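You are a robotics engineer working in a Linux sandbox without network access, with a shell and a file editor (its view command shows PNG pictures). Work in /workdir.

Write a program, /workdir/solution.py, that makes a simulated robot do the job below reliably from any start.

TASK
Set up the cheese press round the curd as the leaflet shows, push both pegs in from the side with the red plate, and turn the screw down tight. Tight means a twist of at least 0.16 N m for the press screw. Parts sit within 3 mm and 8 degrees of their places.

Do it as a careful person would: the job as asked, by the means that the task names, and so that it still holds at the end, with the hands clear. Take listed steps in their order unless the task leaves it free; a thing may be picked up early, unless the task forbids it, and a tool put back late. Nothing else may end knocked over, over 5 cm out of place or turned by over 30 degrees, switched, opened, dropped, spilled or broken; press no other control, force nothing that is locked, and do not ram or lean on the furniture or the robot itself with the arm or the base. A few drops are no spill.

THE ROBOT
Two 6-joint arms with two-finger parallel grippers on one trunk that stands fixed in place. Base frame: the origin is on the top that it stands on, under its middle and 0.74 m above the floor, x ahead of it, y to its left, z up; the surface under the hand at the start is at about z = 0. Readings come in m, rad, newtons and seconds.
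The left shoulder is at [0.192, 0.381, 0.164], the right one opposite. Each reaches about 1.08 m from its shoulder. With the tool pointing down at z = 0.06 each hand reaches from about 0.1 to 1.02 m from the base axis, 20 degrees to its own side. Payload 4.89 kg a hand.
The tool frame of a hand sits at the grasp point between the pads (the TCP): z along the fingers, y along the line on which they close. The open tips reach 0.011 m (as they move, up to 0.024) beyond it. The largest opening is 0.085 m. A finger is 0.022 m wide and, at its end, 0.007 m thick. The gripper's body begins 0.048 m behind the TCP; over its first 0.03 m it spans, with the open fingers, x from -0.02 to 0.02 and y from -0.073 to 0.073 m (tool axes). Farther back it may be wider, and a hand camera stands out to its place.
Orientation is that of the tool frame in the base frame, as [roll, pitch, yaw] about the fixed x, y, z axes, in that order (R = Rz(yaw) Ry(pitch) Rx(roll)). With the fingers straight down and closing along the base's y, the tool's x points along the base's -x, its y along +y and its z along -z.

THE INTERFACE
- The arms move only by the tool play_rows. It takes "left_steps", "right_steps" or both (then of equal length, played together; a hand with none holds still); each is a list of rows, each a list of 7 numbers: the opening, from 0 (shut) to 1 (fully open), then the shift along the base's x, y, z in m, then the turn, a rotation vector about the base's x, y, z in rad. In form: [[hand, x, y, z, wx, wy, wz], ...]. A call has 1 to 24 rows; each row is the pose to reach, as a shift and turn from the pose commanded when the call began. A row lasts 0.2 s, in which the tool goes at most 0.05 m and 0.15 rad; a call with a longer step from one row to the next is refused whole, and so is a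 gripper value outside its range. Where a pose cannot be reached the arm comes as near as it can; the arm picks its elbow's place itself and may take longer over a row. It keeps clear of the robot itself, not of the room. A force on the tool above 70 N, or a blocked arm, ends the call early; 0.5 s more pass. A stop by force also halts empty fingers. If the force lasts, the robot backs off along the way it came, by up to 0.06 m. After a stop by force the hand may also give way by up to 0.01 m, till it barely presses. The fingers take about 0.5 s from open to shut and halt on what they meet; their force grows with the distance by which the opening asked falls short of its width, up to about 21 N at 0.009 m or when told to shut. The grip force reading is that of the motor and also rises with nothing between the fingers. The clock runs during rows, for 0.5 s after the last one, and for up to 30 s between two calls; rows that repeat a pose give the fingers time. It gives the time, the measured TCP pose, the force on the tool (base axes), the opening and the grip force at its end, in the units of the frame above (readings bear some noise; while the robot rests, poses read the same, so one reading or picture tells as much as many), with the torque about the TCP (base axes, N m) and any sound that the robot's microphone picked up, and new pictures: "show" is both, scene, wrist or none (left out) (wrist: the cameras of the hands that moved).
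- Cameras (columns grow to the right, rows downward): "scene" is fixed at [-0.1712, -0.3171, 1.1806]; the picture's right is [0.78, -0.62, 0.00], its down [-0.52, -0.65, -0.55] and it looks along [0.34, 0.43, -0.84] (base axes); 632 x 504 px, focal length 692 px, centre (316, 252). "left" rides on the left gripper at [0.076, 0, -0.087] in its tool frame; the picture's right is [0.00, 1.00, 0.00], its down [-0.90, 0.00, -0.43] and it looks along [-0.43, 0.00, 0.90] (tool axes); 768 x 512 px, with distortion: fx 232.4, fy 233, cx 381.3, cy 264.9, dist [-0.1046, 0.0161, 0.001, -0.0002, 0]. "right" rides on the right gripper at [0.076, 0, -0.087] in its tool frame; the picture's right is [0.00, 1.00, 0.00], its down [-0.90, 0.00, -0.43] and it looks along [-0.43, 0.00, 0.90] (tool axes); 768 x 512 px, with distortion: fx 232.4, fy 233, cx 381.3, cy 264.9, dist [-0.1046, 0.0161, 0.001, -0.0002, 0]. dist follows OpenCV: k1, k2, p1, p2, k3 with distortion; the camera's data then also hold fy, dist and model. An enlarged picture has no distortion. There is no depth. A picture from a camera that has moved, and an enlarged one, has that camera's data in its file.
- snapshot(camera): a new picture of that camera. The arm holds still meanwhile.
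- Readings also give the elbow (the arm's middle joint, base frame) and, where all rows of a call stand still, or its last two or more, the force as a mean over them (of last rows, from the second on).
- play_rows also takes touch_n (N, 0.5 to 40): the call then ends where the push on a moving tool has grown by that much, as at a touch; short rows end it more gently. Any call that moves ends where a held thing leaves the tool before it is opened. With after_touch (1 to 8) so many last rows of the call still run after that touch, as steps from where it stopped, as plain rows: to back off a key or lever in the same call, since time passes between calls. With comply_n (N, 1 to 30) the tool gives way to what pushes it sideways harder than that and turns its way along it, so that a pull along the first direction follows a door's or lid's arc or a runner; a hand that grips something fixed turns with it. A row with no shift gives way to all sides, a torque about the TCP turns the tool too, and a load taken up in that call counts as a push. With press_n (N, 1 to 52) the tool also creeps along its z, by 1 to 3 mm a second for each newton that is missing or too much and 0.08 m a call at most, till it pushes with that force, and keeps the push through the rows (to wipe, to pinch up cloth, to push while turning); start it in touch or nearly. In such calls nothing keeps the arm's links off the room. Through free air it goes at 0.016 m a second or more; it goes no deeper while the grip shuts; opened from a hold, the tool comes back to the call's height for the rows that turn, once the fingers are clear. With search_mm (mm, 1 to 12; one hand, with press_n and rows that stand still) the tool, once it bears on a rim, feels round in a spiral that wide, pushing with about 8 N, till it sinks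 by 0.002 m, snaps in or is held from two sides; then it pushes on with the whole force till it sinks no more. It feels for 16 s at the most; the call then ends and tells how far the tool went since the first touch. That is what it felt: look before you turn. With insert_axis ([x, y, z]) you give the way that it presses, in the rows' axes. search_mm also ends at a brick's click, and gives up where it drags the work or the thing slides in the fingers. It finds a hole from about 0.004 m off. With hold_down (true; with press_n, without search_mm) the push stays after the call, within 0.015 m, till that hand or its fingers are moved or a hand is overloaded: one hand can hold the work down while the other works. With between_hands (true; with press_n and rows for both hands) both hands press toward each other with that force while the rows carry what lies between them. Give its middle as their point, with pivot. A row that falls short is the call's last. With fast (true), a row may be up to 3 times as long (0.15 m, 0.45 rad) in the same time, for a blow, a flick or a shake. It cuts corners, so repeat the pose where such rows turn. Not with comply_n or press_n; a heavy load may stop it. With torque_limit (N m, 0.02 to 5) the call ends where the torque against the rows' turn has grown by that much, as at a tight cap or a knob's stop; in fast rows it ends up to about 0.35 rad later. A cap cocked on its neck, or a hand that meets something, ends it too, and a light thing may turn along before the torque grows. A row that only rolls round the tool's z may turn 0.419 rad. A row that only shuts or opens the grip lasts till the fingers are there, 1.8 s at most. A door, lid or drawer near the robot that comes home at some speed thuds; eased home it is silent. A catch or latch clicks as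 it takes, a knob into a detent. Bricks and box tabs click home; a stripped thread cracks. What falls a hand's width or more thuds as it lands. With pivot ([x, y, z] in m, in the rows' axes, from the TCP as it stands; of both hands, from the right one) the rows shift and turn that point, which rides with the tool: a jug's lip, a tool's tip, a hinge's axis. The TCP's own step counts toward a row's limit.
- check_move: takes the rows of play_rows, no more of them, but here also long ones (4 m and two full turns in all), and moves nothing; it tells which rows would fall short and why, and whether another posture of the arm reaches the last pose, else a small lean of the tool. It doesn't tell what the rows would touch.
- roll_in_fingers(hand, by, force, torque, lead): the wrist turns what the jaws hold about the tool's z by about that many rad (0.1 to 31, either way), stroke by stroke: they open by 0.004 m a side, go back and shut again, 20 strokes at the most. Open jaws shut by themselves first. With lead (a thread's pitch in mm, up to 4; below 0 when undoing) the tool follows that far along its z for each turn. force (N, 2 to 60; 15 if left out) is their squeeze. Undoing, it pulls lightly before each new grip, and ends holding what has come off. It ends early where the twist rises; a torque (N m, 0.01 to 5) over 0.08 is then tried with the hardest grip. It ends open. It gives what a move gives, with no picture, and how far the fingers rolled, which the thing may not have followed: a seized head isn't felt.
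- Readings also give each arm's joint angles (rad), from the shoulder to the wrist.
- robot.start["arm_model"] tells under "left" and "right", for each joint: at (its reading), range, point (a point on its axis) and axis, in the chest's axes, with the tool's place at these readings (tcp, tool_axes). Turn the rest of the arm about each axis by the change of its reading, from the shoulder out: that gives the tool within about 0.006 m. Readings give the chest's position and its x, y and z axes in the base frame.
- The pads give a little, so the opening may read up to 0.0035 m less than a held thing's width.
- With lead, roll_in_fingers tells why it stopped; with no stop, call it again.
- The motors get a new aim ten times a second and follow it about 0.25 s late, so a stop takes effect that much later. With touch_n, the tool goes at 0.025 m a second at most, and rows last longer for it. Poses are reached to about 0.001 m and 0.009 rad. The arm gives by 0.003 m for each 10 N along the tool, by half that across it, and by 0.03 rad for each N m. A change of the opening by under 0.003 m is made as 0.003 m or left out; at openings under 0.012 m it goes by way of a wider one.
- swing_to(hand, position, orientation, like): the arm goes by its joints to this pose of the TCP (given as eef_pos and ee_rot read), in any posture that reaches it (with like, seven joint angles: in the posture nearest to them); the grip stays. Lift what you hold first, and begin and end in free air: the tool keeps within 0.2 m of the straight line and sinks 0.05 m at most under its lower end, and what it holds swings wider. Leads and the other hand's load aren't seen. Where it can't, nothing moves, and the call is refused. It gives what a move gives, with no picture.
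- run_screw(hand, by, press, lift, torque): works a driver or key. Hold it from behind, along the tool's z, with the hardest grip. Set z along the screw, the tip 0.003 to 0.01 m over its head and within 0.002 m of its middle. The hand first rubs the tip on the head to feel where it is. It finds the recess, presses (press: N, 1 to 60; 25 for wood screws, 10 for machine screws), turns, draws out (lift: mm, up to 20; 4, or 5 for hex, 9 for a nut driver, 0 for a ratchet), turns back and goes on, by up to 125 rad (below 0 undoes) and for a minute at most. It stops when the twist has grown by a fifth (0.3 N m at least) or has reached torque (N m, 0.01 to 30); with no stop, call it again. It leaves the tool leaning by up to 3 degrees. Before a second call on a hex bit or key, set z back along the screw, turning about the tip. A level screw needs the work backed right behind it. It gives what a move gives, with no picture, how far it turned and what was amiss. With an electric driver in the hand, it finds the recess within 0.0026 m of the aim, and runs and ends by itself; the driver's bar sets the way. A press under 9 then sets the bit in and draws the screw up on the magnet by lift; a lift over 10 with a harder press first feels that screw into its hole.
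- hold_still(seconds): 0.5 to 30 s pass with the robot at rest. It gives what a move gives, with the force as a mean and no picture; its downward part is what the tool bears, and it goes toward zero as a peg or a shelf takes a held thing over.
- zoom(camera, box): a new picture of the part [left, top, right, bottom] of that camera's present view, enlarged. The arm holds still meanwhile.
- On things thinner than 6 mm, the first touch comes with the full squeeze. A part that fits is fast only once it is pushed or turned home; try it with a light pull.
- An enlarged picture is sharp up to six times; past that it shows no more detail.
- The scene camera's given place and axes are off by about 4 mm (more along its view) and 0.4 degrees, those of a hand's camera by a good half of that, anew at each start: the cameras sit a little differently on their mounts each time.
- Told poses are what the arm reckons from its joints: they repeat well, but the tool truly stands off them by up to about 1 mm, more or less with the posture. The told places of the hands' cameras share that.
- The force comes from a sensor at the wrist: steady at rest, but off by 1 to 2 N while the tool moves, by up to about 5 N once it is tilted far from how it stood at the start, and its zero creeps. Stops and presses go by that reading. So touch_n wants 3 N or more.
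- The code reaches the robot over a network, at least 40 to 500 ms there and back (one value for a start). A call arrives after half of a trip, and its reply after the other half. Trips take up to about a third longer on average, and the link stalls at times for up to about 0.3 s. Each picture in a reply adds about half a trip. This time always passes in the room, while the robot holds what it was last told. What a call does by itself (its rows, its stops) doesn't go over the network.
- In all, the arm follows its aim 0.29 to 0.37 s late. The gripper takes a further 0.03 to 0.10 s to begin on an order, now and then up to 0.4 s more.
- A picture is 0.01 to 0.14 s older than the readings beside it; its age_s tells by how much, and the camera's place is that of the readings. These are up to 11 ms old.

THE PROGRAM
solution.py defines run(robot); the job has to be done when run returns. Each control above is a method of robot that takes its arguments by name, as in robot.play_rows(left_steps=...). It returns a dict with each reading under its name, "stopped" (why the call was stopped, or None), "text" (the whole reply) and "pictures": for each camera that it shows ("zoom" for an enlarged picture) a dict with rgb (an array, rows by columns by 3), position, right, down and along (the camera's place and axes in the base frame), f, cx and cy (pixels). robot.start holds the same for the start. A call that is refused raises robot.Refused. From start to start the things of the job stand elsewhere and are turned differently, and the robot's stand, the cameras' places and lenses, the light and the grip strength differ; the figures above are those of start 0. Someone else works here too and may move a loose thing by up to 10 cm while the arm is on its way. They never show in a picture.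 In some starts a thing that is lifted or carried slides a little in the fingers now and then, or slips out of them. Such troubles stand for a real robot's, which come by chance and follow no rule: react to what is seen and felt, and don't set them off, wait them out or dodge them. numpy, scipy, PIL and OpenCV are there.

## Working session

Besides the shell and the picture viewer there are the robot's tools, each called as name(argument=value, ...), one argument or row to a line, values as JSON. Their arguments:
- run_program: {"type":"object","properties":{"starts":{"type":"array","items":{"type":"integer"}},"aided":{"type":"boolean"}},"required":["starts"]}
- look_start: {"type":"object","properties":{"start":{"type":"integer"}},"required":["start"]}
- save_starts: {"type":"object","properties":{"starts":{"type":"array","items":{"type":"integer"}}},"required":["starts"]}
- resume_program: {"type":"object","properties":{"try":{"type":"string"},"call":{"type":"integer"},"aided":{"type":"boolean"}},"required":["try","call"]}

Start 0 reads:
clock: 0.0
left_eef_pos: [0.3046, 0.7772, 0.2828]
left_ee_rot: [-3.141, 0.0, 3.142]
left_force: [0.0, 0.0, 0.0]
left_moment: [0.0, 0.0, 0.0]
left_finger_gap: 0.0851
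left_grasp_force: 0.1
left_joint angles: [-1.286, -0.182, 0.0, 1.899, 1.717, 1.571, -1.286]
left_elbow: [0.0449, 0.3449, 0.5819]
right_eef_pos: [0.4713, 0.0562, 0.268]
right_ee_rot: [3.141, 0.0, 3.14]
right_force: [0.0, 0.0, 0.0]
right_moment: [0.0, 0.0, 0.0]
right_finger_gap: 0.0851
right_grasp_force: 0.2
right_joint angles: [0.644, 0.304, 0.0, 1.419, 1.724, 1.571, 0.644]
right_elbow: [0.157, -0.3382, 0.5699]
chest position: [-0.0002, 0.0, 0.1641]
chest axes: [[1.0, -0.0004, 0.0], [0.0004, 1.0, 0.0], [0.0, 0.0, 1.0]]
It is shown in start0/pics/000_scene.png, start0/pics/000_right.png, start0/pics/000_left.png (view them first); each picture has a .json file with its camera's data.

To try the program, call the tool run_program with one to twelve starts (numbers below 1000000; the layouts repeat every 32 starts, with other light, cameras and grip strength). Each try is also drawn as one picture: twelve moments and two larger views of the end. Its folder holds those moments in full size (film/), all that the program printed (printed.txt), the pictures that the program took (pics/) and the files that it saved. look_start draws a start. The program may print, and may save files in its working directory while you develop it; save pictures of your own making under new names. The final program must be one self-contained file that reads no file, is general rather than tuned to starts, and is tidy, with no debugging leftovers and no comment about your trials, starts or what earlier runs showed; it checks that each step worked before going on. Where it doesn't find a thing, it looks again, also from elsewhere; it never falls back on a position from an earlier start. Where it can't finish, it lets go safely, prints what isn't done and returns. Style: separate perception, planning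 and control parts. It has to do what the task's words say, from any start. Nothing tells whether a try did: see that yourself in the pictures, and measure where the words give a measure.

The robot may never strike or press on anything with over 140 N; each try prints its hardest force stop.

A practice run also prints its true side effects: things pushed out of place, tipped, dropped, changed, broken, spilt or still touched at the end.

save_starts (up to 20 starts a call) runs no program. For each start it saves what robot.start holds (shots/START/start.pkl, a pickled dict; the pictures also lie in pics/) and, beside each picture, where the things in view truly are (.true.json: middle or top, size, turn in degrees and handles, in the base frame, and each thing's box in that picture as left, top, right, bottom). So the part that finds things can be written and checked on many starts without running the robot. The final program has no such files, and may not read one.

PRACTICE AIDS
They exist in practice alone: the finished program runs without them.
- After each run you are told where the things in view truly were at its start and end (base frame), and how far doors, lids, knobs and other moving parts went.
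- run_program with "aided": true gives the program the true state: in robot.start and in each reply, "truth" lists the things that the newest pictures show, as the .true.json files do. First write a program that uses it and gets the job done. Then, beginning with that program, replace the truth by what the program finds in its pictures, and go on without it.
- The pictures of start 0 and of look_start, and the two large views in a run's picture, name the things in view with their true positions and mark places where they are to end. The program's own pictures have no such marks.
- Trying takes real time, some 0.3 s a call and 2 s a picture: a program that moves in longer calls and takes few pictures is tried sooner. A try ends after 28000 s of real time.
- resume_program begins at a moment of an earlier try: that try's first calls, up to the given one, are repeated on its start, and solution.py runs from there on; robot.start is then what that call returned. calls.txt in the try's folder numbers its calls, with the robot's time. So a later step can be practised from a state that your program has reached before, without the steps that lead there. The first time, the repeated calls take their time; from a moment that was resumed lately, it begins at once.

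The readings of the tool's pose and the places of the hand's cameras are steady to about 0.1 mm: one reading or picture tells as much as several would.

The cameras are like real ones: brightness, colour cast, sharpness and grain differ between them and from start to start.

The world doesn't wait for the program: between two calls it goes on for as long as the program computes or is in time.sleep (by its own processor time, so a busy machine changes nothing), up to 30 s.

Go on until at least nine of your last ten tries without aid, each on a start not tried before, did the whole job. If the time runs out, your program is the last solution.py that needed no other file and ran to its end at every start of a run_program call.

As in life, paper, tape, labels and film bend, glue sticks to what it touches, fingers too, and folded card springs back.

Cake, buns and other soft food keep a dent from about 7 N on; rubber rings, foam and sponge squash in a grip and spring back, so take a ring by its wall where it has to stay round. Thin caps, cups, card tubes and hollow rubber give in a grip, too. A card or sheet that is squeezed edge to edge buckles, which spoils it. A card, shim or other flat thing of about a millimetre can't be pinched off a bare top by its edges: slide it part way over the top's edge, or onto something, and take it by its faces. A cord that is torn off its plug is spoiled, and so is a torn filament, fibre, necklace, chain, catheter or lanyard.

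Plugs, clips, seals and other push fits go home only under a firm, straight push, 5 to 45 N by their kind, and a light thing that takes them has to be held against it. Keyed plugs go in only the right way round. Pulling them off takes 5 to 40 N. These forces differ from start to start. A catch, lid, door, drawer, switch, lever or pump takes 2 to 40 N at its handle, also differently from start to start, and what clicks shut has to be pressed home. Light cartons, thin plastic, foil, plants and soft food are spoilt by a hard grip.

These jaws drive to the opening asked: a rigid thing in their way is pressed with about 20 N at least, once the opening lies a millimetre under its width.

```bash
cd /workdir; ls -laR . | head -50; cat start0/pics/*.json; nproc; free -g; python3 -V; python3 -c "import cv2, scipy, numpy; print(cv2.__version__, scipy.__version__, numpy.__version__)"
```

```text
.:
total 16
drwxr-xr-x  4 agent agent 4096 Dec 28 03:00 .
drwxr-xr-x 22 root  root  4096 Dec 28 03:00 ..
drwxr-xr-x  2 agent agent 4096 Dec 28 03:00 pics
drwxr-xr-x  3 agent agent 4096 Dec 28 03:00 start0

./pics:
total 8
drwxr-xr-x 2 agent agent 4096 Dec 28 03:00 .
drwxr-xr-x 4 agent agent 4096 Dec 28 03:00 ..

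./start0:
total 12
drwxr-xr-x 3 agent agent 4096 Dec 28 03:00 .
drwxr-xr-x 4 agent agent 4096 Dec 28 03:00 ..
drwxr-xr-x 2 agent agent 4096 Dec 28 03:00 pics

./start0/pics:
total 1676
drwxr-xr-x 2 agent agent   4096 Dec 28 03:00 .
drwxr-xr-x 3 agent agent   4096 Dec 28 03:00 ..
-rw-r--r-- 1 agent agent    269 Jan  1  1970 000_left.json
-rw-r--r-- 1 agent agent 466363 Jan  1  1970 000_left.png
-rw-r--r-- 1 agent agent    270 Jan  1  1970 000_right.json
-rw-r--r-- 1 agent agent 631306 Jan  1  1970 000_right.png
-rw-r--r-- 1 agent agent    197 Jan  1  1970 000_scene.json
-rw-r--r-- 1 agent agent 589840 Jan  1  1970 000_scene.png
{"position": [0.2275, 0.7767, 0.369], "right": [0.0001, 1.0, 0.0001], "down": [0.9025, -0.0002, 0.4307], "along": [0.4307, 0.0, -0.9025], "f": 232.4, "cx": 381.3, "cy": 264.9, "fy": 233.0, "dist": [-0.1046, 0.0161, 0.001, -0.0002, 0], "model": "radial", "age_s": 0.042}{"position": [0.3944, 0.0568, 0.3556], "right": [0.0011, 1.0, 0.0005], "down": [0.9026, -0.0012, 0.4305], "along": [0.4305, 0.0, -0.9026], "f": 232.4, "cx": 381.3, "cy": 264.9, "fy": 233.0, "dist": [-0.1046, 0.0161, 0.001, -0.0002, 0], "model": "radial", "age_s": 0.036}{"position": [-0.1712, -0.3171, 1.1806], "right": [0.7832, -0.6218, 0.0], "down": [-0.52, -0.6549, -0.5484], "along": [0.341, 0.4295, -0.8362], "f": 692.4, "cx": 316.0, "cy": 252.0, "age_s": 0.091}2
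               total        used        free      shared  buff/cache   available
Mem:               3           0           3           0           0           3
Swap:              0           0           0
Python 3.13.15
4.12.0 1.16.1 2.3.5
```

View /workdir/start0/pics/000_scene.png

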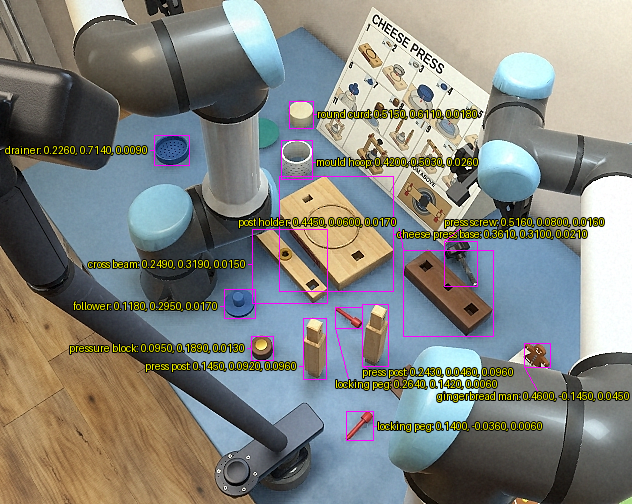

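View /workdir/start0/pics/000_right.png

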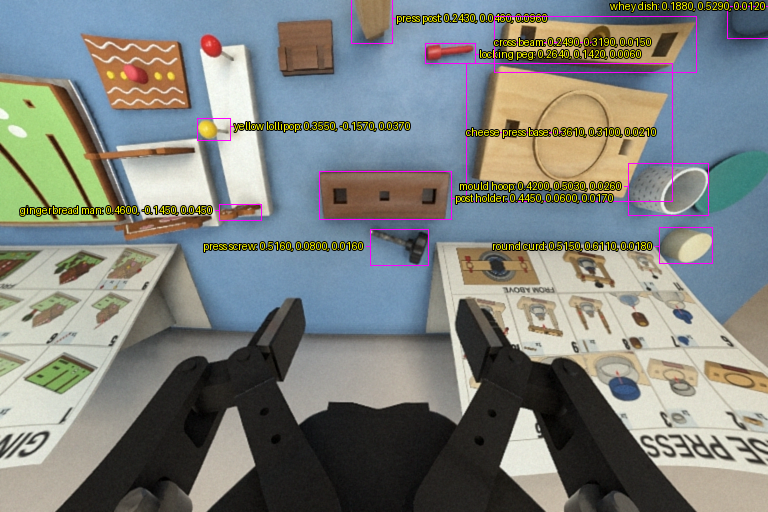

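View /workdir/start0/pics/000_left.png

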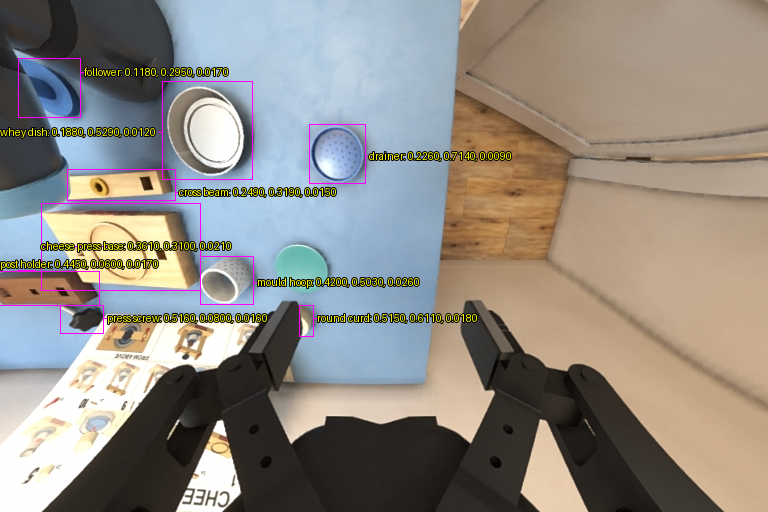

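save_starts(
  starts=[0,1,2,3,4,5,6,7,8,9,10,11,12,13,14,15,16,17,18,19],
)

```text
shots/0: start.pkl, pics/000_scene.true.json, pics/000_right.true.json, pics/000_left.true.json
shots/1: start.pkl, pics/000_scene.true.json, pics/000_right.true.json, pics/000_left.true.json
shots/2: start.pkl, pics/000_scene.true.json, pics/000_right.true.json, pics/000_left.true.json
shots/3: start.pkl, pics/000_scene.true.json, pics/000_right.true.json, pics/000_left.true.json
shots/4: start.pkl, pics/000_scene.true.json, pics/000_right.true.json, pics/000_left.true.json
shots/5: start.pkl, pics/000_scene.true.json, pics/000_right.true.json, pics/000_left.true.json
shots/6: start.pkl, pics/000_scene.true.json, pics/000_right.true.json, pics/000_left.true.json
shots/7: start.pkl, pics/000_scene.true.json, pics/000_right.true.json, pics/000_left.true.json
shots/8: start.pkl, pics/000_scene.true.json, pics/000_right.true.json, pics/000_left.true.json
shots/9: start.pkl, pics/000_scene.true.json, pics/000_right.true.json, pics/000_left.true.json
shots/10: start.pkl, pics/000_scene.true.json, pics/000_right.true.json, pics/000_left.true.json
shots/11: start.pkl, pics/000_scene.true.json, pics/000_right.true.json, pics/000_left.true.json
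shots/12: start.pkl, pics/000_scene.true.json, pics/000_right.true.json, pics/000_left.true.json
shots/13: start.pkl, pics/000_scene.true.json, pics/000_right.true.json, pics/000_left.true.json
shots/14: start.pkl, pics/000_scene.true.json, pics/000_right.true.json, pics/000_left.true.json
shots/15: start.pkl, pics/000_scene.true.json, pics/000_right.true.json, pics/000_left.true.json
shots/16: start.pkl, pics/000_scene.true.json, pics/000_right.true.json, pics/000_left.true.json
shots/17: start.pkl, pics/000_scene.true.json, pics/000_right.true.json, pics/000_left.true.json
shots/18: start.pkl, pics/000_scene.true.json, pics/000_right.true.json, pics/000_left.true.json
shots/19: start.pkl, pics/000_scene.true.json, pics/000_right.true.json, pics/000_left.true.json
```

```bash
cd /workdir; cat > solution.py <<'EOF'
import pickle
def run(robot):
    print({k:(v if k not in ('pictures',) else None) for k,v in robot.start.items()})
    r = robot.zoom(camera='scene', box=[310,0,520,240])
    print(r['text'])
    for b in ([320,30,425,115],[385,55,490,140],[320,90,425,175],[380,120,485,205],[375,160,480,245],[245,170,400,305]):
        r = robot.zoom(camera='scene', box=b)
    print({k:(v if k!='rgb' else v.shape) for k,v in r['pictures']['zoom'].items()})
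EOF
```

```text
(no output)
```

run_program(
  starts=[0],
  aided=true,
)

```text
start 0: the program ran to its end; ended at 1 s after 7 calls; force stops 0; side effects: none; picture: runs/002_start0/film.png
truly, at the start (base frame, m): cheese press base middle [0.361, 0.31, 0.021], turned -93.0 degrees; press post middle [0.243, 0.046, 0.096], turned -158.0 degrees; locking peg middle [0.264, 0.142, 0.006], turned 11.0 degrees; press post middle [0.145, 0.092, 0.096], turned -155.0 degrees; locking peg middle [0.14, -0.036, 0.006], turned 98.0 degrees; whey dish middle [0.188, 0.529, 0.012], turned 19.0 degrees; drainer middle [0.226, 0.714, 0.009], turned 7.0 degrees; round curd middle [0.515, 0.611, 0.018], turned -93.0 degrees; mould hoop middle [0.42, 0.503, 0.026], turned 135.0 degrees; follower middle [0.118, 0.295, 0.017], turned 111.0 degrees; pressure block middle [0.095, 0.189, 0.013], turned -154.0 degrees; cross beam middle [0.249, 0.319, 0.015], turned -90.0 degrees; press screw middle [0.516, 0.08, 0.016], turned 165.0 degrees; post holder middle [0.445, 0.06, 0.017], turned -90.0 degrees; gingerbread man middle [0.46, -0.145, 0.045], turned -90.0 degrees; yellow lollipop middle [0.355, -0.157, 0.037], turned -90.0 degrees
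truly, at the end (base frame, m): cheese press base middle [0.361, 0.31, 0.021], turned -93.0 degrees; press post middle [0.243, 0.046, 0.096], turned -158.0 degrees; locking peg middle [0.264, 0.142, 0.006], turned 11.0 degrees; press post middle [0.145, 0.092, 0.096], turned -155.0 degrees; locking peg middle [0.14, -0.036, 0.006], turned 98.0 degrees; whey dish middle [0.188, 0.529, 0.012], turned 19.0 degrees; drainer middle [0.226, 0.714, 0.009], turned 7.0 degrees; round curd middle [0.515, 0.611, 0.018], turned -93.0 degrees; mould hoop middle [0.42, 0.503, 0.026], turned 135.0 degrees; follower middle [0.118, 0.295, 0.017], turned 111.0 degrees; pressure block middle [0.095, 0.189, 0.013], turned -154.0 degrees; cross beam middle [0.249, 0.319, 0.015], turned -90.0 degrees; press screw middle [0.516, 0.08, 0.016], turned 165.0 degrees; post holder middle [0.445, 0.06, 0.017], turned -90.0 degrees; gingerbread man middle [0.46, -0.145, 0.045], turned -90.0 degrees; yellow lollipop middle [0.355, -0.157, 0.037], turned -90.0 degrees
9], 'yaw': -90.0, 'tilt': 0, 'foot_top_z': [0.0, 0.029]}, {'name': 'press screw', 'centre': [0.516, 0.08, 0.016], 'size': [0.052, 0.045, 0.088], 'yaw': 165.0, 'tilt': 77, 'foot_top_z': [-0.016, 0.048]}, {'name': 'post holder', 'centre': [0.445, 0.06, 0.017], 'size': [0.176, 0.064, 0.034], 'yaw': -90.0, 'tilt': 0, 'foot_top_z': [0.0, 0.034]}, {'name': 'gingerbread man', 'centre': [0.46, -0.145, 0.045], 'size': [0.054, 0.007, 0.078], 'yaw': -90.0, 'tilt': 0, 'foot_top_z': [0.006, 0.084]}, {'name': 'yellow lollipop', 'centre': [0.355, -0.157, 0.037], 'size': [0.021, 0.021, 0.061], 'yaw': -90.0, 'tilt': 0, 'foot_top_z': [0.006, 0.067]}], 'pictures': None, 'arm_model': {'left': {'at': [-1.28578, -0.18064, 0.0, 1.89822, 1.71793, 1.57062, -1.28578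], 'range': [[-2.96706, 2.96706], [-1.65806, 1.95477], [0.0, 0.0], [0.03491, 2.86234], [-1.15192, 4.76475], [-2.96706, 2.96706], [-3.05433, 3.05433]], 'point': [[0.06, 0.42, 0.0], [0.1924, 0.3812, 0.0], [0.1924, 0.3812, 0.0], [0.0452, 0.3447, 0.4181], [0.1543, 0.7169, 0.3608], [0.2761, 0.6812, 0.3608], [0.3043, 0.7772, 0.2608]], 'axis': [[0.0, 0.0, -1.0], [-0.9597, 0.2811, 0.0], [0.0, 0.0, 0.0], [-0.9597, 0.2811, 0.0], [0.9597, -0.2811, 0.0], [0.2811, 0.9597, 0.0005], [-0.0003, -0.0004, 1.0]], 'slides': [False, False, False, False, False, False, False], 'tcp': [0.3043, 0.7773, 0.1188], 'tool_axes': [[-1.0, -0.0001, -0.0003], [-0.0001, 1.0, 0.0004], [0.0003, 0.0004, -1.0]]}, 'right': {'at': [0.64368, 0.30386, 0.0, 1.4193, 1.72369, 1.57027, 0.64472], 'range': [[-2.96706, 2.96706], [-1.65806, 1.95477], [0.0, 0.0], [0.03491, 2.86234], [-1.15192, 4.76475], [-2.96706, 2.96706], [-3.05433, 3.05433]], 'point': [[0.06, -0.42, 0.0], [-0.0228, -0.3096, 0.0], [-0.0228, -0.3096, 0.0], [0.1575, -0.3381, 0.4056], [0.4674, -0.1055, 0.3461], [0.3912, -0.004, 0.3461], [0.4712, 0.0561, 0.2461]], 'axis': [[0.0, 0.0, 1.0], [-0.6002, 0.7999, 0.0], [0.0, 0.0, 0.0], [-0.6002, 0.7999, 0.0], [0.6002, -0.7999, 0.0], [-0.7999, -0.6002, -0.0006], [0.0001, 0.0007, -1.0]], 'slides': [False, False, False, False, False, False, False], 'tcp': [0.4712, 0.0562, 0.1041], 'tool_axes': [[-1.0, 0.001, -0.0001], [0.001, 1.0, 0.0007], [0.0001, 0.0007, -1.0]]}}}
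2.10 times; it has an f, cx and cy of its own
{'position': array([-0.1712, -0.3171,  1.1806]), 'right': array([ 0.7832, -0.6218,  0.    ]), 'down': array([-0.52  , -0.6549, -0.5484]), 'along': array([ 0.341 ,  0.4295, -0.8362]), 'f': 2584.8, 'cx': 291.7, 'cy': 306.1, 'age_s': 0.068, 'rgb': (504, 632, 3)}
```

```bash
cd /workdir; ls -R runs | head -40; cat runs/002_start0/calls.txt; cat runs/002_start0/printed.txt | head -c 6000; echo; cat shots/0/pics/000_scene.true.json
```

```text
runs:
002_start0

runs/002_start0:
calls.txt
film
film.png
pics
printed.txt
solution.py

runs/002_start0/film:
00_0s.png
01_0s.png
02_0s.png
03_0s.png
04_0s.png
05_0s.png
06_1s.png
07_1s.png
08_1s.png
09_1s.png
10_1s.png
11_1s.png

runs/002_start0/pics:
000_left.json
000_left.png
000_right.json
000_right.png
000_scene.json
000_scene.png
001_zoom.json
001_zoom.png
002_zoom.json
002_zoom.png
003_zoom.json
003_zoom.png
004_zoom.json
004_zoom.png
1 0.1 s zoom
2 0.2 s zoom
3 0.4 s zoom
4 0.5 s zoom
5 0.6 s zoom
6 0.8 s zoom
7 1.0 s zoom
{'stopped': None, 'text': 'clock: 0.0\nleft_eef_pos: [0.3046, 0.7772, 0.2828]\nleft_ee_rot: [-3.141, 0.0, 3.142]\nleft_force: [0.0, 0.0, 0.0]\nleft_moment: [0.0, 0.0, 0.0]\nleft_finger_gap: 0.0851\nleft_grasp_force: 0.1\nleft_joint angles: [-1.286, -0.182, 0.0, 1.899, 1.717, 1.571, -1.286]\nleft_elbow: [0.0449, 0.3449, 0.5819]\nright_eef_pos: [0.4713, 0.0562, 0.268]\nright_ee_rot: [3.141, 0.0, 3.14]\nright_force: [0.0, 0.0, 0.0]\nright_moment: [0.0, 0.0, 0.0]\nright_finger_gap: 0.0851\nright_grasp_force: 0.2\nright_joint angles: [0.644, 0.304, 0.0, 1.419, 1.724, 1.571, 0.644]\nright_elbow: [0.157, -0.3382, 0.5699]\nchest position: [-0.0002, 0.0, 0.1641]\nchest axes: [[1.0, -0.0004, 0.0], [0.0004, 1.0, 0.0], [0.0, 0.0, 1.0]]', 'clock': 0.0, 'left_eef_pos': [0.3046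, 0.7772, 0.2828], 'left_ee_rot': [-3.141, 0.0, 3.142], 'left_force': [0.0, 0.0, 0.0], 'left_moment': [0.0, 0.0, 0.0], 'left_finger_gap': 0.0851, 'left_grasp_force': 0.1, 'left_joint angles': [-1.286, -0.182, 0.0, 1.899, 1.717, 1.571, -1.286], 'left_elbow': [0.0449, 0.3449, 0.5819], 'right_eef_pos': [0.4713, 0.0562, 0.268], 'right_ee_rot': [3.141, 0.0, 3.14], 'right_force': [0.0, 0.0, 0.0], 'right_moment': [0.0, 0.0, 0.0], 'right_finger_gap': 0.0851, 'right_grasp_force': 0.2, 'right_joint angles': [0.644, 0.304, 0.0, 1.419, 1.724, 1.571, 0.644], 'right_elbow': [0.157, -0.3382, 0.5699], 'chest position': [-0.0002, 0.0, 0.1641], 'chest axes': [[1.0, -0.0004, 0.0], [0.0004, 1.0, 0.0], [0.0, 0.0, 1.0]], 'truth': [{'name': 'cheese press base', 'centre': [0.361, 0.31, 0.021], 'size': [0.236, 0.136, 0.041], 'yaw': -93.0, 'tilt': 0, 'foot_top_z': [0.0, 0.041]}, {'name': 'press post', 'centre': [0.243, 0.046, 0.096], 'size': [0.028, 0.03, 0.191], 'yaw': -158.0, 'tilt': 0, 'foot_top_z': [0.0, 0.191]}, {'name': 'locking peg', 'centre': [0.264, 0.142, 0.006], 'size': [0.016, 0.061, 0.016], 'yaw': 11.0, 'tilt': 13, 'foot_top_z': [-0.006, 0.019]}, {'name': 'press post', 'centre': [0.145, 0.092, 0.096], 'size': [0.028, 0.03, 0.191], 'yaw': -155.0, 'tilt': 0, 'foot_top_z': [0.0, 0.191]}, {'name': 'locking peg', 'centre': [0.14, -0.036, 0.006], 'size': [0.016, 0.061, 0.016], 'yaw': 98.0, 'tilt': 13, 'foot_top_z': [-0.006, 0.019]}, {'name': 'whey dish', 'centre': [0.188, 0.529, 0.012], 'size': [0.114, 0.114, 0.024], 'yaw': 19.0, 'tilt': 0, 'foot_top_z': [0.0, 0.024]}, {'name': 'drainer', 'centre': [0.226, 0.714, 0.009], 'size': [0.076, 0.076, 0.018], 'yaw': 7.0, 'tilt': 0, 'foot_top_z': [0.0, 0.018]}, {'name': 'round curd', 'centre': [0.515, 0.611, 0.018], 'size': [0.056, 0.056, 0.036], 'yaw':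 -93.0, 'tilt': 0, 'foot_top_z': [0.0, 0.036]}, {'name': 'mould hoop', 'centre': [0.42, 0.503, 0.026], 'size': [0.066, 0.066, 0.052], 'yaw': 135.0, 'tilt': 0, 'foot_top_z': [0.0, 0.052]}, {'name': 'follower', 'centre': [0.118, 0.295, 0.017], 'size': [0.059, 0.059, 0.033], 'yaw': 111.0, 'tilt': 0, 'foot_top_z': [0.0, 0.033]}, {'name': 'pressure block', 'centre': [0.095, 0.189, 0.013], 'size': [0.04, 0.04, 0.026], 'yaw': -154.0, 'tilt': 0, 'foot_top_z': [0.0, 0.026]}, {'name': 'cross beam', 'centre': [0.249, 0.319, 0.015], 'size': [0.224, 0.036, 0.029], 'yaw': -90.0, 'tilt': 0, 'foot_top_z': [0.0, 0.029]}, {'name': 'press screw', 'centre': [0.516, 0.08, 0.016], 'size': [0.052, 0.045, 0.088], 'yaw': 165.0, 'tilt': 77, 'foot_top_z': [-0.016, 0.048]}, {'name': 'post holder', 'centre': [0.445, 0.06, 0.017], 'size': [0.176, 0.064, 0.034], 'yaw': -90.0, 'tilt': 0, 'foot_top_z': [0.0, 0.034]}, {'name': 'gingerbread man', 'centre': [0.46, -0.145, 0.045], 'size': [0.054, 0.007, 0.078], 'yaw': -90.0, 'tilt': 0, 'foot_top_z': [0.006, 0.084]}, {'name': 'yellow lollipop', 'centre': [0.355, -0.157, 0.037], 'size': [0.021, 0.021, 0.061], 'yaw': -90.0, 'tilt': 0, 'foot_top_z': [0.006, 0.067]}], 'pictures': None, 'arm_model': {'left': {'at': [-1.28578, -0.18064, 0.0, 1.89822, 1.71793, 1.57062, -1.28578], 'range': [[-2.96706, 2.96706], [-1.65806, 1.95477], [0.0, 0.0], [0.03491, 2.86234], [-1.15192, 4.76475], [-2.96706, 2.96706], [-3.05433, 3.05433]], 'point': [[0.06, 0.42, 0.0], [0.1924, 0.3812, 0.0], [0.1924, 0.3812, 0.0], [0.0452, 0.3447, 0.4181], [0.1543, 0.7169, 0.3608], [0.2761, 0.6812, 0.3608], [0.3043, 0.7772, 0.2608]], 'axis': [[0.0, 0.0, -1.0], [-0.9597, 0.2811, 0.0], [0.0, 0.0, 0.0], [-0.9597, 0.2811, 0.0], [0.9597, -0.2811, 0.0], [0.2811, 0.9597, 0.0005], [-0.0003, -0.0004, 1.0]],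 'slides': [False, False, False, False, False, False, False], 'tcp': [0.3043, 0.7773, 0.1188], 'tool_axes': [[-1.0, -0.0001, -0.0003], [-0.0001, 1.0, 0.0004], [0.0003, 0.0004, -1.0]]}, 'right': {'at': [0.64368, 0.30386, 0.0, 1.4193, 1.72369, 1.57027, 0.64472], 'range': [[-2.96706, 2.96706], [-1.65806, 1.95477], [0.0, 0.0], [0.03491, 2.86234], [-1.15192, 4.76475], [-2.96706, 2.96706], [-3.05433, 3.05433]], 'point': [[0.06, -0.42, 0.0], [-0.0228, -0.3096, 0.0], [-0.0228, -0.3096, 0.0], [0.1575, -0.3381, 0.4056], [0.4674, -0.1055, 0.3461], [0.3912, -0.004, 0.3461], [0.4712, 0.0561, 0.2461]], 'axis': [[0.0, 0.0, 1.0], [-0.6002, 0.7999, 0.0], [0.0, 0.0, 0.0], [-0.6002, 0.7999, 0.0], [0.6002, -0.7999, 0.0], [-0.7999, -0.6002, -0.0006], [0.0001, 0.0007, -1.0]], 'slides': [False, False, False, False, False, False, False], 'tcp': [0.4712, 0.0562, 0.1041], 'tool_axes': [[-1.0, 0.001, -0.0001], [0.001, 1.0, 0.0007], [0.0001, 0.0007, -1.0]]}}}
2.10 times; it has an f, cx and cy of its own
{'position': array([-0.1712, -0.3171,  1.1806]), 'right': array([ 0.7832, -0.6218,  0.    ]), 'down': array([-0.52  , -0.6549, -0.5484]), 'along': array([ 0.341 ,  0.4295, -0.8362]), 'f': 2584.8, 'cx': 291.7, 'cy': 306.1, 'age_s': 0.068, 'rgb': (504, 632, 3)}

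{"time_s": 0.0, "things": [{"name": "cheese press base", "centre": [0.361, 0.31, 0.021], "size": [0.236, 0.136, 0.041], "yaw": -93.0, "tilt": 0, "foot_top_z": [0.0, 0.041], "box": [279, 176, 393, 291]}, {"name": "press post", "centre": [0.243, 0.046, 0.096], "size": [0.028, 0.03, 0.191], "yaw": -158.0, "tilt": 0, "foot_top_z": [0.0, 0.191], "box": [362, 304, 388, 366]}, {"name": "locking peg", "centre": [0.264, 0.142, 0.006], "size": [0.016, 0.061, 0.016], "yaw": 11.0, "tilt": 13, "foot_top_z": [-0.006, 0.019], "box": [335, 307, 362, 328]}, {"name": "press post", "centre": [0.145, 0.092, 0.096], "size": [0.028, 0.03, 0.191], "yaw": -155.0, "tilt": 0, "foot_top_z": [0.0, 0.191], "box": [303, 318, 326, 379]}, {"name": "locking peg", "centre": [0.14, -0.036, 0.006], "size": [0.016, 0.061, 0.016], "yaw": 98.0, "tilt": 13, "foot_top_z": [-0.006, 0.019], "box": [346, 411, 373, 440]}, {"name": "whey dish", "centre": [0.188, 0.529, 0.012], "size": [0.114, 0.114, 0.024], "yaw": 19.0, "tilt": 0, "foot_top_z": [0.0, 0.024]}, {"name": "drainer", "centre": [0.226, 0.714, 0.009], "size": [0.076, 0.076, 0.018], "yaw": 7.0, "tilt": 0, "foot_top_z": [0.0, 0.018], "box": [154, 135, 189, 165]}, {"name": "round curd", "centre": [0.515, 0.611, 0.018], "size": [0.056, 0.056, 0.036], "yaw": -93.0, "tilt": 0, "foot_top_z": [0.0, 0.036], "box": [289, 101, 313, 128]}, {"name": "mould hoop", "centre": [0.42, 0.503, 0.026], "size": [0.066, 0.066, 0.052], "yaw": 135.0, "tilt": 0, "foot_top_z": [0.0, 0.052], "box": [281, 140, 312, 179]}, {"name": "follower", "centre": [0.118, 0.295, 0.017], "size": [0.059, 0.059, 0.033], "yaw": 111.0, "tilt": 0, "foot_top_z": [0.0, 0.033], "box": [224, 289, 255, 318]}, {"name": "pressure block", "centre": [0.095, 0.189, 0.013], "size": [0.04, 0.04, 0.026], "yaw": -154.0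, "tilt": 0, "foot_top_z": [0.0, 0.026], "box": [251, 336, 273, 360]}, {"name": "cross beam", "centre": [0.249, 0.319, 0.015], "size": [0.224, 0.036, 0.029], "yaw": -90.0, "tilt": 0, "foot_top_z": [0.0, 0.029], "box": [252, 229, 327, 303]}, {"name": "press screw", "centre": [0.516, 0.08, 0.016], "size": [0.052, 0.045, 0.088], "yaw": 165.0, "tilt": 77, "foot_top_z": [-0.016, 0.048], "box": [444, 241, 477, 286]}, {"name": "post holder", "centre": [0.445, 0.06, 0.017], "size": [0.176, 0.064, 0.034], "yaw": -90.0, "tilt": 0, "foot_top_z": [0.0, 0.034], "box": [403, 250, 493, 336]}, {"name": "gingerbread man", "centre": [0.46, -0.145, 0.045], "size": [0.054, 0.007, 0.078], "yaw": -90.0, "tilt": 0, "foot_top_z": [0.006, 0.084], "box": [524, 343, 550, 367]}, {"name": "yellow lollipop", "centre": [0.355, -0.157, 0.037], "size": [0.021, 0.021, 0.061], "yaw": -90.0, "tilt": 0, "foot_top_z": [0.006, 0.067]}]}
```

```bash
cd /workdir; ls runs/002_start0/pics; cat runs/002_start0/pics/00[1-7]_zoom.json
```

```text
000_left.json
000_left.png
000_right.json
000_right.png
000_scene.json
000_scene.png
001_zoom.json
001_zoom.png
002_zoom.json
002_zoom.png
003_zoom.json
003_zoom.png
004_zoom.json
004_zoom.png
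005_zoom.json
005_zoom.png
006_zoom.json
006_zoom.png
007_zoom.json
007_zoom.png
{"position": [-0.1712, -0.3171, 1.1806], "right": [0.7832, -0.6218, 0.0], "down": [-0.52, -0.6549, -0.5484], "along": [0.341, 0.4295, -0.8362], "f": 1454.0, "cx": 108.1, "cy": 529.2, "age_s": 0.104}{"position": [-0.1712, -0.3171, 1.1806], "right": [0.7832, -0.6218, 0.0], "down": [-0.52, -0.6549, -0.5484], "along": [0.341, 0.4295, -0.8362], "f": 4105.3, "cx": -19.0, "cy": 1316.3, "age_s": 0.11}{"position": [-0.1712, -0.3171, 1.1806], "right": [0.7832, -0.6218, 0.0], "down": [-0.52, -0.6549, -0.5484], "along": [0.341, 0.4295, -0.8362], "f": 4105.3, "cx": -404.4, "cy": 1168.1, "age_s": 0.117}{"position": [-0.1712, -0.3171, 1.1806], "right": [0.7832, -0.6218, 0.0], "down": [-0.52, -0.6549, -0.5484], "along": [0.341, 0.4295, -0.8362], "f": 4105.3, "cx": -19.0, "cy": 960.6, "age_s": 0.113}{"position": [-0.1712, -0.3171, 1.1806], "right": [0.7832, -0.6218, 0.0], "down": [-0.52, -0.6549, -0.5484], "along": [0.341, 0.4295, -0.8362], "f": 4105.3, "cx": -374.8, "cy": 782.7, "age_s": 0.109}{"position": [-0.1712, -0.3171, 1.1806], "right": [0.7832, -0.6218, 0.0], "down": [-0.52, -0.6549, -0.5484], "along": [0.341, 0.4295, -0.8362], "f": 4105.3, "cx": -345.1, "cy": 545.5, "age_s": 0.115}{"position": [-0.1712, -0.3171, 1.1806], "right": [0.7832, -0.6218, 0.0], "down": [-0.52, -0.6549, -0.5484], "along": [0.341, 0.4295, -0.8362], "f": 2584.8, "cx": 291.7, "cy": 306.1, "age_s": 0.068}
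```

View /workdir/runs/002_start0/pics/001_zoom.png

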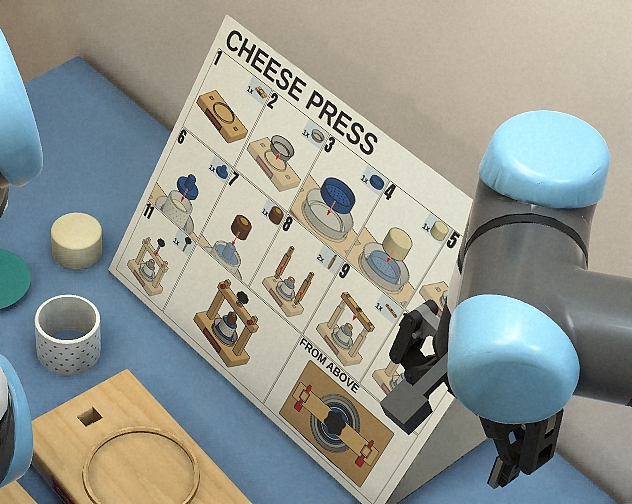

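View /workdir/runs/002_start0/pics/002_zoom.png

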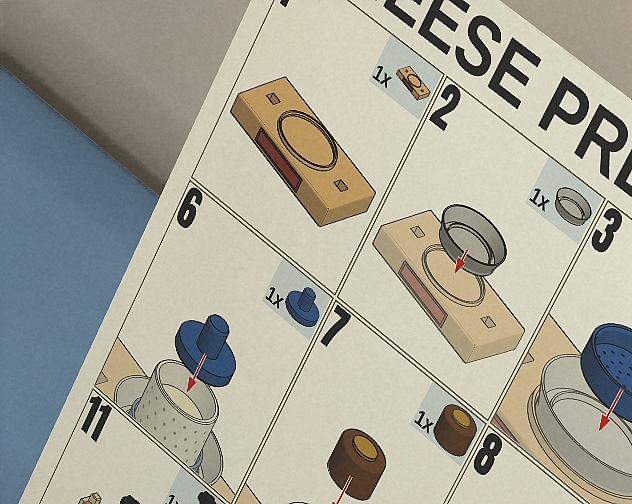

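View /workdir/runs/002_start0/pics/004_zoom.png

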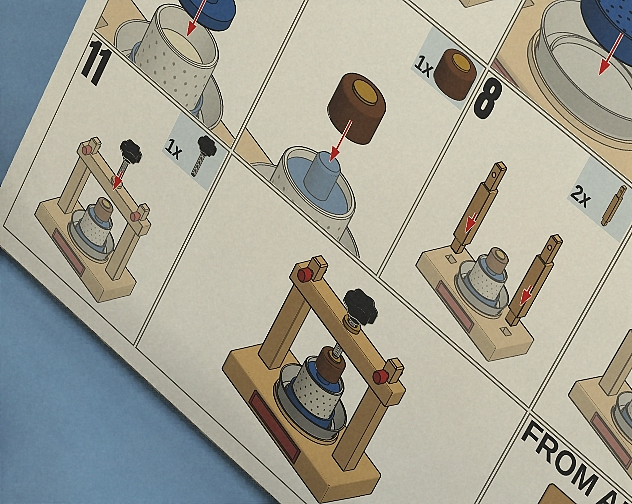

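View /workdir/runs/002_start0/film.png

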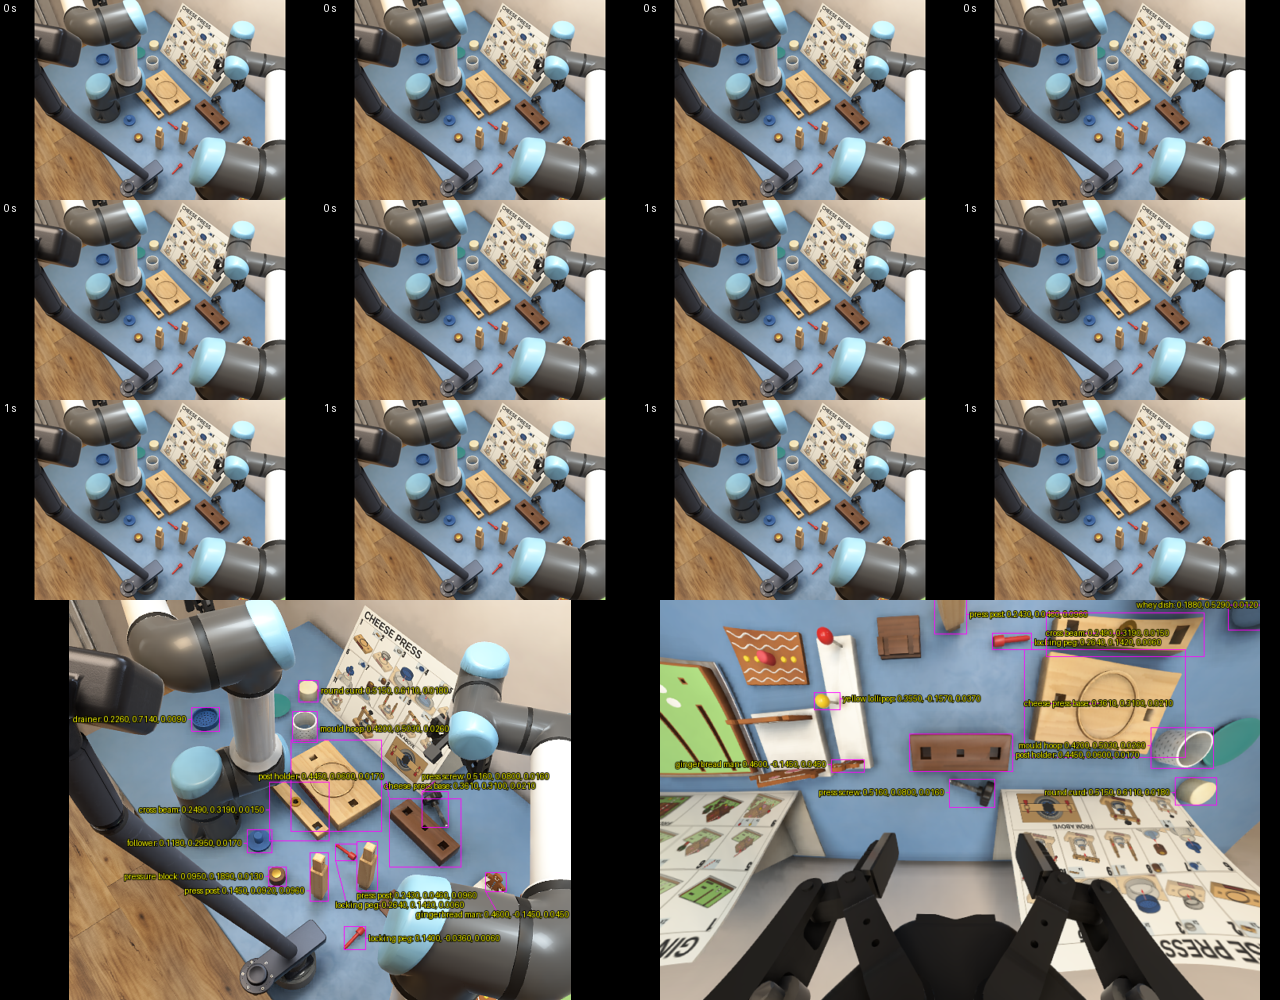

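```bash
cd /workdir; mkdir -p dev viz; cat > dev/mont.py <<'EOF'
import sys, cv2, numpy as np
def mont(files, out, cols=3, scale=1.0):
    ims=[cv2.imread(f) if isinstance(f,str) else f for f in files]
    h=max(i.shape[0] for i in ims); w=max(i.shape[1] for i in ims)
    rows=(len(ims)+cols-1)//cols
    M=np.zeros((rows*h,cols*w,3),np.uint8)
    for k,i in enumerate(ims):
        M[(k//cols)*h:(k//cols)*h+i.shape[0],(k%cols)*w:(k%cols)*w+i.shape[1]]=i
    if scale!=1: M=cv2.resize(M,None,fx=scale,fy=scale,interpolation=cv2.INTER_AREA)
    cv2.imwrite(out,M)
if __name__=='__main__':
    mont(sys.argv[4:],sys.argv[1],int(sys.argv[2]),float(sys.argv[3]))
EOF
ls shots/1/pics; python3 dev/mont.py viz/m1.png 3 1 shots/{1,2,3,4,5,6}/pics/000_scene.png;  python3 dev/mont.py viz/m2.png 3 1 shots/{7,8,9,10,11,12}/pics/000_scene.png
python3 - <<'EOF'
import json,pickle
for s in range(20):
    T={}
    al=[]
    for c in ('scene','left','right'):
        for t in json.load(open(f'/workdir/shots/{s}/pics/000_{c}.true.json'))['things']:
            k=(t['name'],tuple(t['centre']))
            T[k]=t
    st=pickle.load(open(f'/workdir/shots/{s}/start.pkl','rb'))
    print('---',s,st['left_eef_pos'],st['right_eef_pos'],st['chest position'],st['pictures']['scene']['position'], st['arm_model']['left']['point'][0])
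    if s<5:
      for k,t in T.items(): print('  ',t['name'],t['centre'],t['size'],t['yaw'],t['tilt'])
EOF
```

```text
000_left.json
000_left.png
000_left.true.json
000_right.json
000_right.png
000_right.true.json
000_scene.json
000_scene.png
000_scene.true.json
--- 0 [0.3046, 0.7772, 0.2828] [0.4713, 0.0562, 0.268] [-0.0002, 0.0, 0.1641] [-0.1712 -0.3171  1.1806] [0.06, 0.42, 0.0]
   cheese press base [0.361, 0.31, 0.021] [0.236, 0.136, 0.041] -93.0 0
   press post [0.243, 0.046, 0.096] [0.028, 0.03, 0.191] -158.0 0
   locking peg [0.264, 0.142, 0.006] [0.016, 0.061, 0.016] 11.0 13
   press post [0.145, 0.092, 0.096] [0.028, 0.03, 0.191] -155.0 0
   locking peg [0.14, -0.036, 0.006] [0.016, 0.061, 0.016] 98.0 13
   whey dish [0.188, 0.529, 0.012] [0.114, 0.114, 0.024] 19.0 0
   drainer [0.226, 0.714, 0.009] [0.076, 0.076, 0.018] 7.0 0
   round curd [0.515, 0.611, 0.018] [0.056, 0.056, 0.036] -93.0 0
   mould hoop [0.42, 0.503, 0.026] [0.066, 0.066, 0.052] 135.0 0
   follower [0.118, 0.295, 0.017] [0.059, 0.059, 0.033] 111.0 0
   pressure block [0.095, 0.189, 0.013] [0.04, 0.04, 0.026] -154.0 0
   cross beam [0.249, 0.319, 0.015] [0.224, 0.036, 0.029] -90.0 0
   press screw [0.516, 0.08, 0.016] [0.052, 0.045, 0.088] 165.0 77
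   post holder [0.445, 0.06, 0.017] [0.176, 0.064, 0.034] -90.0 0
   gingerbread man [0.46, -0.145, 0.045] [0.054, 0.007, 0.078] -90.0 0
   yellow lollipop [0.355, -0.157, 0.037] [0.021, 0.021, 0.061] -90.0 0
--- 1 [0.539, 0.1551, 0.2993] [0.6393, -0.3953, 0.2696] [-0.0001, -0.0002, 0.1638] [0.0715 0.259  1.1424] [0.06, 0.42, 0.0]
   cheese press base [0.376, 0.031, 0.021] [0.236, 0.136, 0.041] 15.0 0
   press post [0.315, -0.121, 0.096] [0.028, 0.03, 0.191] -19.0 0
   locking peg [0.396, -0.112, 0.006] [0.016, 0.061, 0.016] -137.0 13
   press post [0.265, -0.248, 0.096] [0.028, 0.03, 0.191] -39.0 0
   locking peg [0.534, -0.378, 0.006] [0.016, 0.061, 0.016] -99.0 13
   whey dish [0.236, 0.225, 0.012] [0.114, 0.114, 0.024] -92.0 0
   drainer [0.222, 0.345, 0.009] [0.076, 0.076, 0.018] 94.0 0
   round curd [0.31, 0.347, 0.018] [0.056, 0.056, 0.036] -177.0 0
   mould hoop [0.383, 0.191, 0.026] [0.066, 0.066, 0.052] -150.0 0
   follower [0.119, -0.179, 0.017] [0.059, 0.059, 0.033] -117.0 0
   pressure block [0.185, -0.372, 0.013] [0.04, 0.04, 0.026] -91.0 0
   cross beam [0.164, 0.021, 0.015] [0.224, 0.036, 0.029] -106.0 0
   press screw [0.358, -0.301, 0.016] [0.052, 0.045, 0.088] 150.0 77
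   leaflet [0.629, 0.057, 0.133] [0.42, 0.193, 0.265] -90.0 0
   gingerbread man [0.46, -0.445, 0.045] [0.054, 0.007, 0.078] -90.0 0
   door gable [0.475, -0.575, 0.059] [0.147, 0.007, 0.105] -90.0 0
--- 2 [0.5324, 0.1775, 0.3114] [0.5569, -0.3313, 0.2873] [0.0001, -0.0, 0.164] [ 0.0766 -0.151   1.0689] [0.06, 0.42, 0.0]
   cheese press base [0.349, 0.012, 0.021] [0.236, 0.136, 0.041] 91.0 0
   press post [0.181, -0.185, 0.096] [0.028, 0.03, 0.191] 175.0 0
   locking peg [0.316, -0.348, 0.006] [0.016, 0.061, 0.016] -2.0 13
   press post [0.592, -0.237, 0.096] [0.028, 0.03, 0.191] 13.0 0
   locking peg [0.252, -0.197, 0.006] [0.016, 0.061, 0.016] 58.0 13
   whey dish [0.144, 0.274, 0.012] [0.114, 0.114, 0.024] 128.0 0
   drainer [0.318, 0.472, 0.009] [0.076, 0.076, 0.018] -74.0 0
   round curd [0.273, 0.362, 0.018] [0.056, 0.056, 0.036] 87.0 0
   mould hoop [0.432, 0.228, 0.026] [0.066, 0.066, 0.052] 36.0 0
   follower [0.355, -0.174, 0.017] [0.059, 0.059, 0.033] -59.0 0
   pressure block [0.247, -0.261, 0.013] [0.04, 0.04, 0.026] 96.0 0
   cross beam [0.181, 0.024, 0.015] [0.224, 0.036, 0.029] -100.0 0
   press screw [0.406, -0.338, 0.016] [0.052, 0.045, 0.088] -146.0 77
   leaflet [0.61, 0.028, 0.133] [0.42, 0.193, 0.265] -89.0 0
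   gingerbread man [0.46, -0.445, 0.045] [0.054, 0.007, 0.078] -90.0 0
   post holder [0.445, -0.24, 0.017] [0.176, 0.064, 0.034] -90.0 0
--- 3 [0.3184, 0.7912, 0.3595] [0.4739, 0.0272, 0.2681] [0.0001, -0.0002, 0.1638] [-0.3603 -0.4416  1.0826] [0.06, 0.42, 0.0]
   cheese press base [0.362, 0.306, 0.021] [0.236, 0.136, 0.041] -88.0 0
   press post [0.083, -0.067, 0.096] [0.028, 0.03, 0.191] -154.0 0
   locking peg [0.556, -0.041, 0.006] [0.016, 0.061, 0.016] -53.0 13
   press post [0.477, 0.369, 0.096] [0.028, 0.03, 0.191] -69.0 0
   locking peg [0.214, 0.15, 0.006] [0.016, 0.061, 0.016] -59.0 13
   whey dish [0.262, 0.543, 0.012] [0.114, 0.114, 0.024] -87.0 0
   drainer [0.144, 0.682, 0.009] [0.076, 0.076, 0.018] -149.0 0
   round curd [0.315, 0.67, 0.018] [0.056, 0.056, 0.036] -103.0 0
   mould hoop [0.392, 0.51, 0.026] [0.066, 0.066, 0.052] 113.0 0
   follower [0.155, 0.266, 0.017] [0.059, 0.059, 0.033] 77.0 0
   pressure block [0.332, 0.085, 0.013] [0.04, 0.04, 0.026] -179.0 0
   cross beam [0.239, 0.333, 0.015] [0.224, 0.036, 0.029] -86.0 0
   press screw [0.248, 0.065, 0.016] [0.052, 0.045, 0.088] -95.0 77
   post holder [0.445, 0.06, 0.017] [0.176, 0.064, 0.034] -90.0 0
   gingerbread man [0.46, -0.145, 0.045] [0.054, 0.007, 0.078] -90.0 0
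   yellow lollipop [0.355, -0.157, 0.037] [0.021, 0.021, 0.061] -90.0 0
--- 4 [0.5836, 0.1801, 0.3308] [0.4932, -0.2677, 0.3627] [-0.0001, 0.0, 0.1642] [ 0.0609 -0.8111  0.5295] [0.06, 0.42, 0.0]
   cheese press base [0.352, 0.019, 0.021] [0.236, 0.136, 0.041] -98.0 0
   press post [0.104, -0.24, 0.014] [0.028, 0.03, 0.191] -154.0 90
   press post [0.592, -0.245, 0.096] [0.028, 0.03, 0.191] 164.0 0
   locking peg [0.562, -0.31, 0.006] [0.016, 0.061, 0.016] -15.0 13
   whey dish [0.093, 0.2, 0.012] [0.114, 0.114, 0.024] 116.0 0
   drainer [0.255, 0.383, 0.009] [0.076, 0.076, 0.018] 35.0 0
   round curd [0.245, 0.264, 0.018] [0.056, 0.056, 0.036] 140.0 0
   mould hoop [0.113, -0.032, 0.026] [0.066, 0.066, 0.052] 129.0 0
   follower [0.291, -0.169, 0.017] [0.059, 0.059, 0.033] 112.0 0
   pressure block [0.267, -0.253, 0.013] [0.04, 0.04, 0.026] 43.0 0
   cross beam [0.23, 0.015, 0.015] [0.224, 0.036, 0.029] -90.0 0
   press screw [0.355, -0.372, 0.016] [0.052, 0.045, 0.088] -162.0 78
   leaflet [0.599, 0.082, 0.133] [0.42, 0.193, 0.265] -84.0 0
   post holder [0.445, -0.24, 0.017] [0.176, 0.064, 0.034] -90.0 0
   gingerbread man [0.46, -0.445, 0.045] [0.054, 0.007, 0.078] -90.0 0
   yellow lollipop [0.355, -0.457, 0.037] [0.021, 0.021, 0.061] -90.0 0
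--- 5 [0.3878, -0.023, 0.346] [0.5689, -0.5725, 0.2949] [0.0001, -0.0001, 0.1638] [-0.1079  0.0479  1.1387] [0.06, 0.42, 0.0]
--- 6 [0.5376, 0.1607, 0.3648] [0.5989, -0.2905, 0.3635] [0.0, 0.0001, 0.1639] [0.0388 0.1873 1.1185] [0.06, 0.42, 0.0]
--- 7 [0.5866, 0.2381, 0.3347] [0.5004, -0.2539, 0.3607] [0.0001, 0.0003, 0.164] [ 0.0593 -0.0104  1.1287] [0.06, 0.42, 0.0]
--- 8 [0.4729, -0.0387, 0.2822] [0.502, -0.5352, 0.3253] [0.0001, 0.0, 0.1641] [0.0254 0.1048 1.1562] [0.06, 0.42, 0.0]
--- 9 [0.5442, 0.1373, 0.3257] [0.562, -0.3262, 0.2636] [0.0001, 0.0, 0.164] [ 0.0572 -0.1404  1.1494] [0.06, 0.42, 0.0]
--- 10 [0.5902, 0.2538, 0.2949] [0.5263, -0.2999, 0.2781] [-0.0001, 0.0001, 0.1639] [-0.099   0.0043  0.8409] [0.06, 0.42, 0.0]
--- 11 [0.5141, 0.2253, 0.3245] [0.6262, -0.3937, 0.3343] [-0.0001, -0.0003, 0.1638] [0.0096 0.2247 1.2017] [0.06, 0.42, 0.0]
--- 12 [0.5591, 0.0471, 0.3292] [0.581, -0.5157, 0.272] [-0.0, 0.0001, 0.1639] [-0.0823 -0.1446  1.2251] [0.06, 0.42, 0.0]
--- 13 [0.4603, 0.4597, 0.3448] [0.4747, -0.0039, 0.2915] [0.0001, 0.0001, 0.1641] [ 0.0778 -0.7703  0.4648] [0.06, 0.42, 0.0]
--- 14 [0.4079, 0.503, 0.316] [0.4657, 0.0909, 0.2704] [0.0001, 0.0002, 0.1641] [0.0218 0.0505 1.1078] [0.06, 0.42, 0.0]
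--- 15 [0.4747, 0.0038, 0.2971] [0.3599, -0.4306, 0.2748] [-0.0, -0.0, 0.1642] [-0.0168  0.0924  1.1545] [0.06, 0.42, 0.0]
--- 16 [0.6214, 0.1837, 0.2768] [0.6628, -0.2815, 0.265] [0.0001, -0.0001, 0.1641] [-0.1255 -0.9933  0.9328] [0.06, 0.42, 0.0]
--- 17 [0.5611, 0.0042, 0.3447] [0.5055, -0.3903, 0.2639] [-0.0, -0.0001, 0.1641] [-0.1026  0.015   1.0988] [0.06, 0.42, 0.0]
--- 18 [0.433, 0.5554, 0.3657] [0.4742, 0.0243, 0.2858] [0.0002, -0.0002, 0.164] [ 0.0435 -0.7895  0.4898] [0.06, 0.42, 0.0]
--- 19 [0.3648, 0.4852, 0.2733] [0.3875, 0.0287, 0.3463] [-0.0002, -0.0001, 0.1641] [ 0.0118 -0.0019  1.1242] [0.06, 0.42, 0.0]
```

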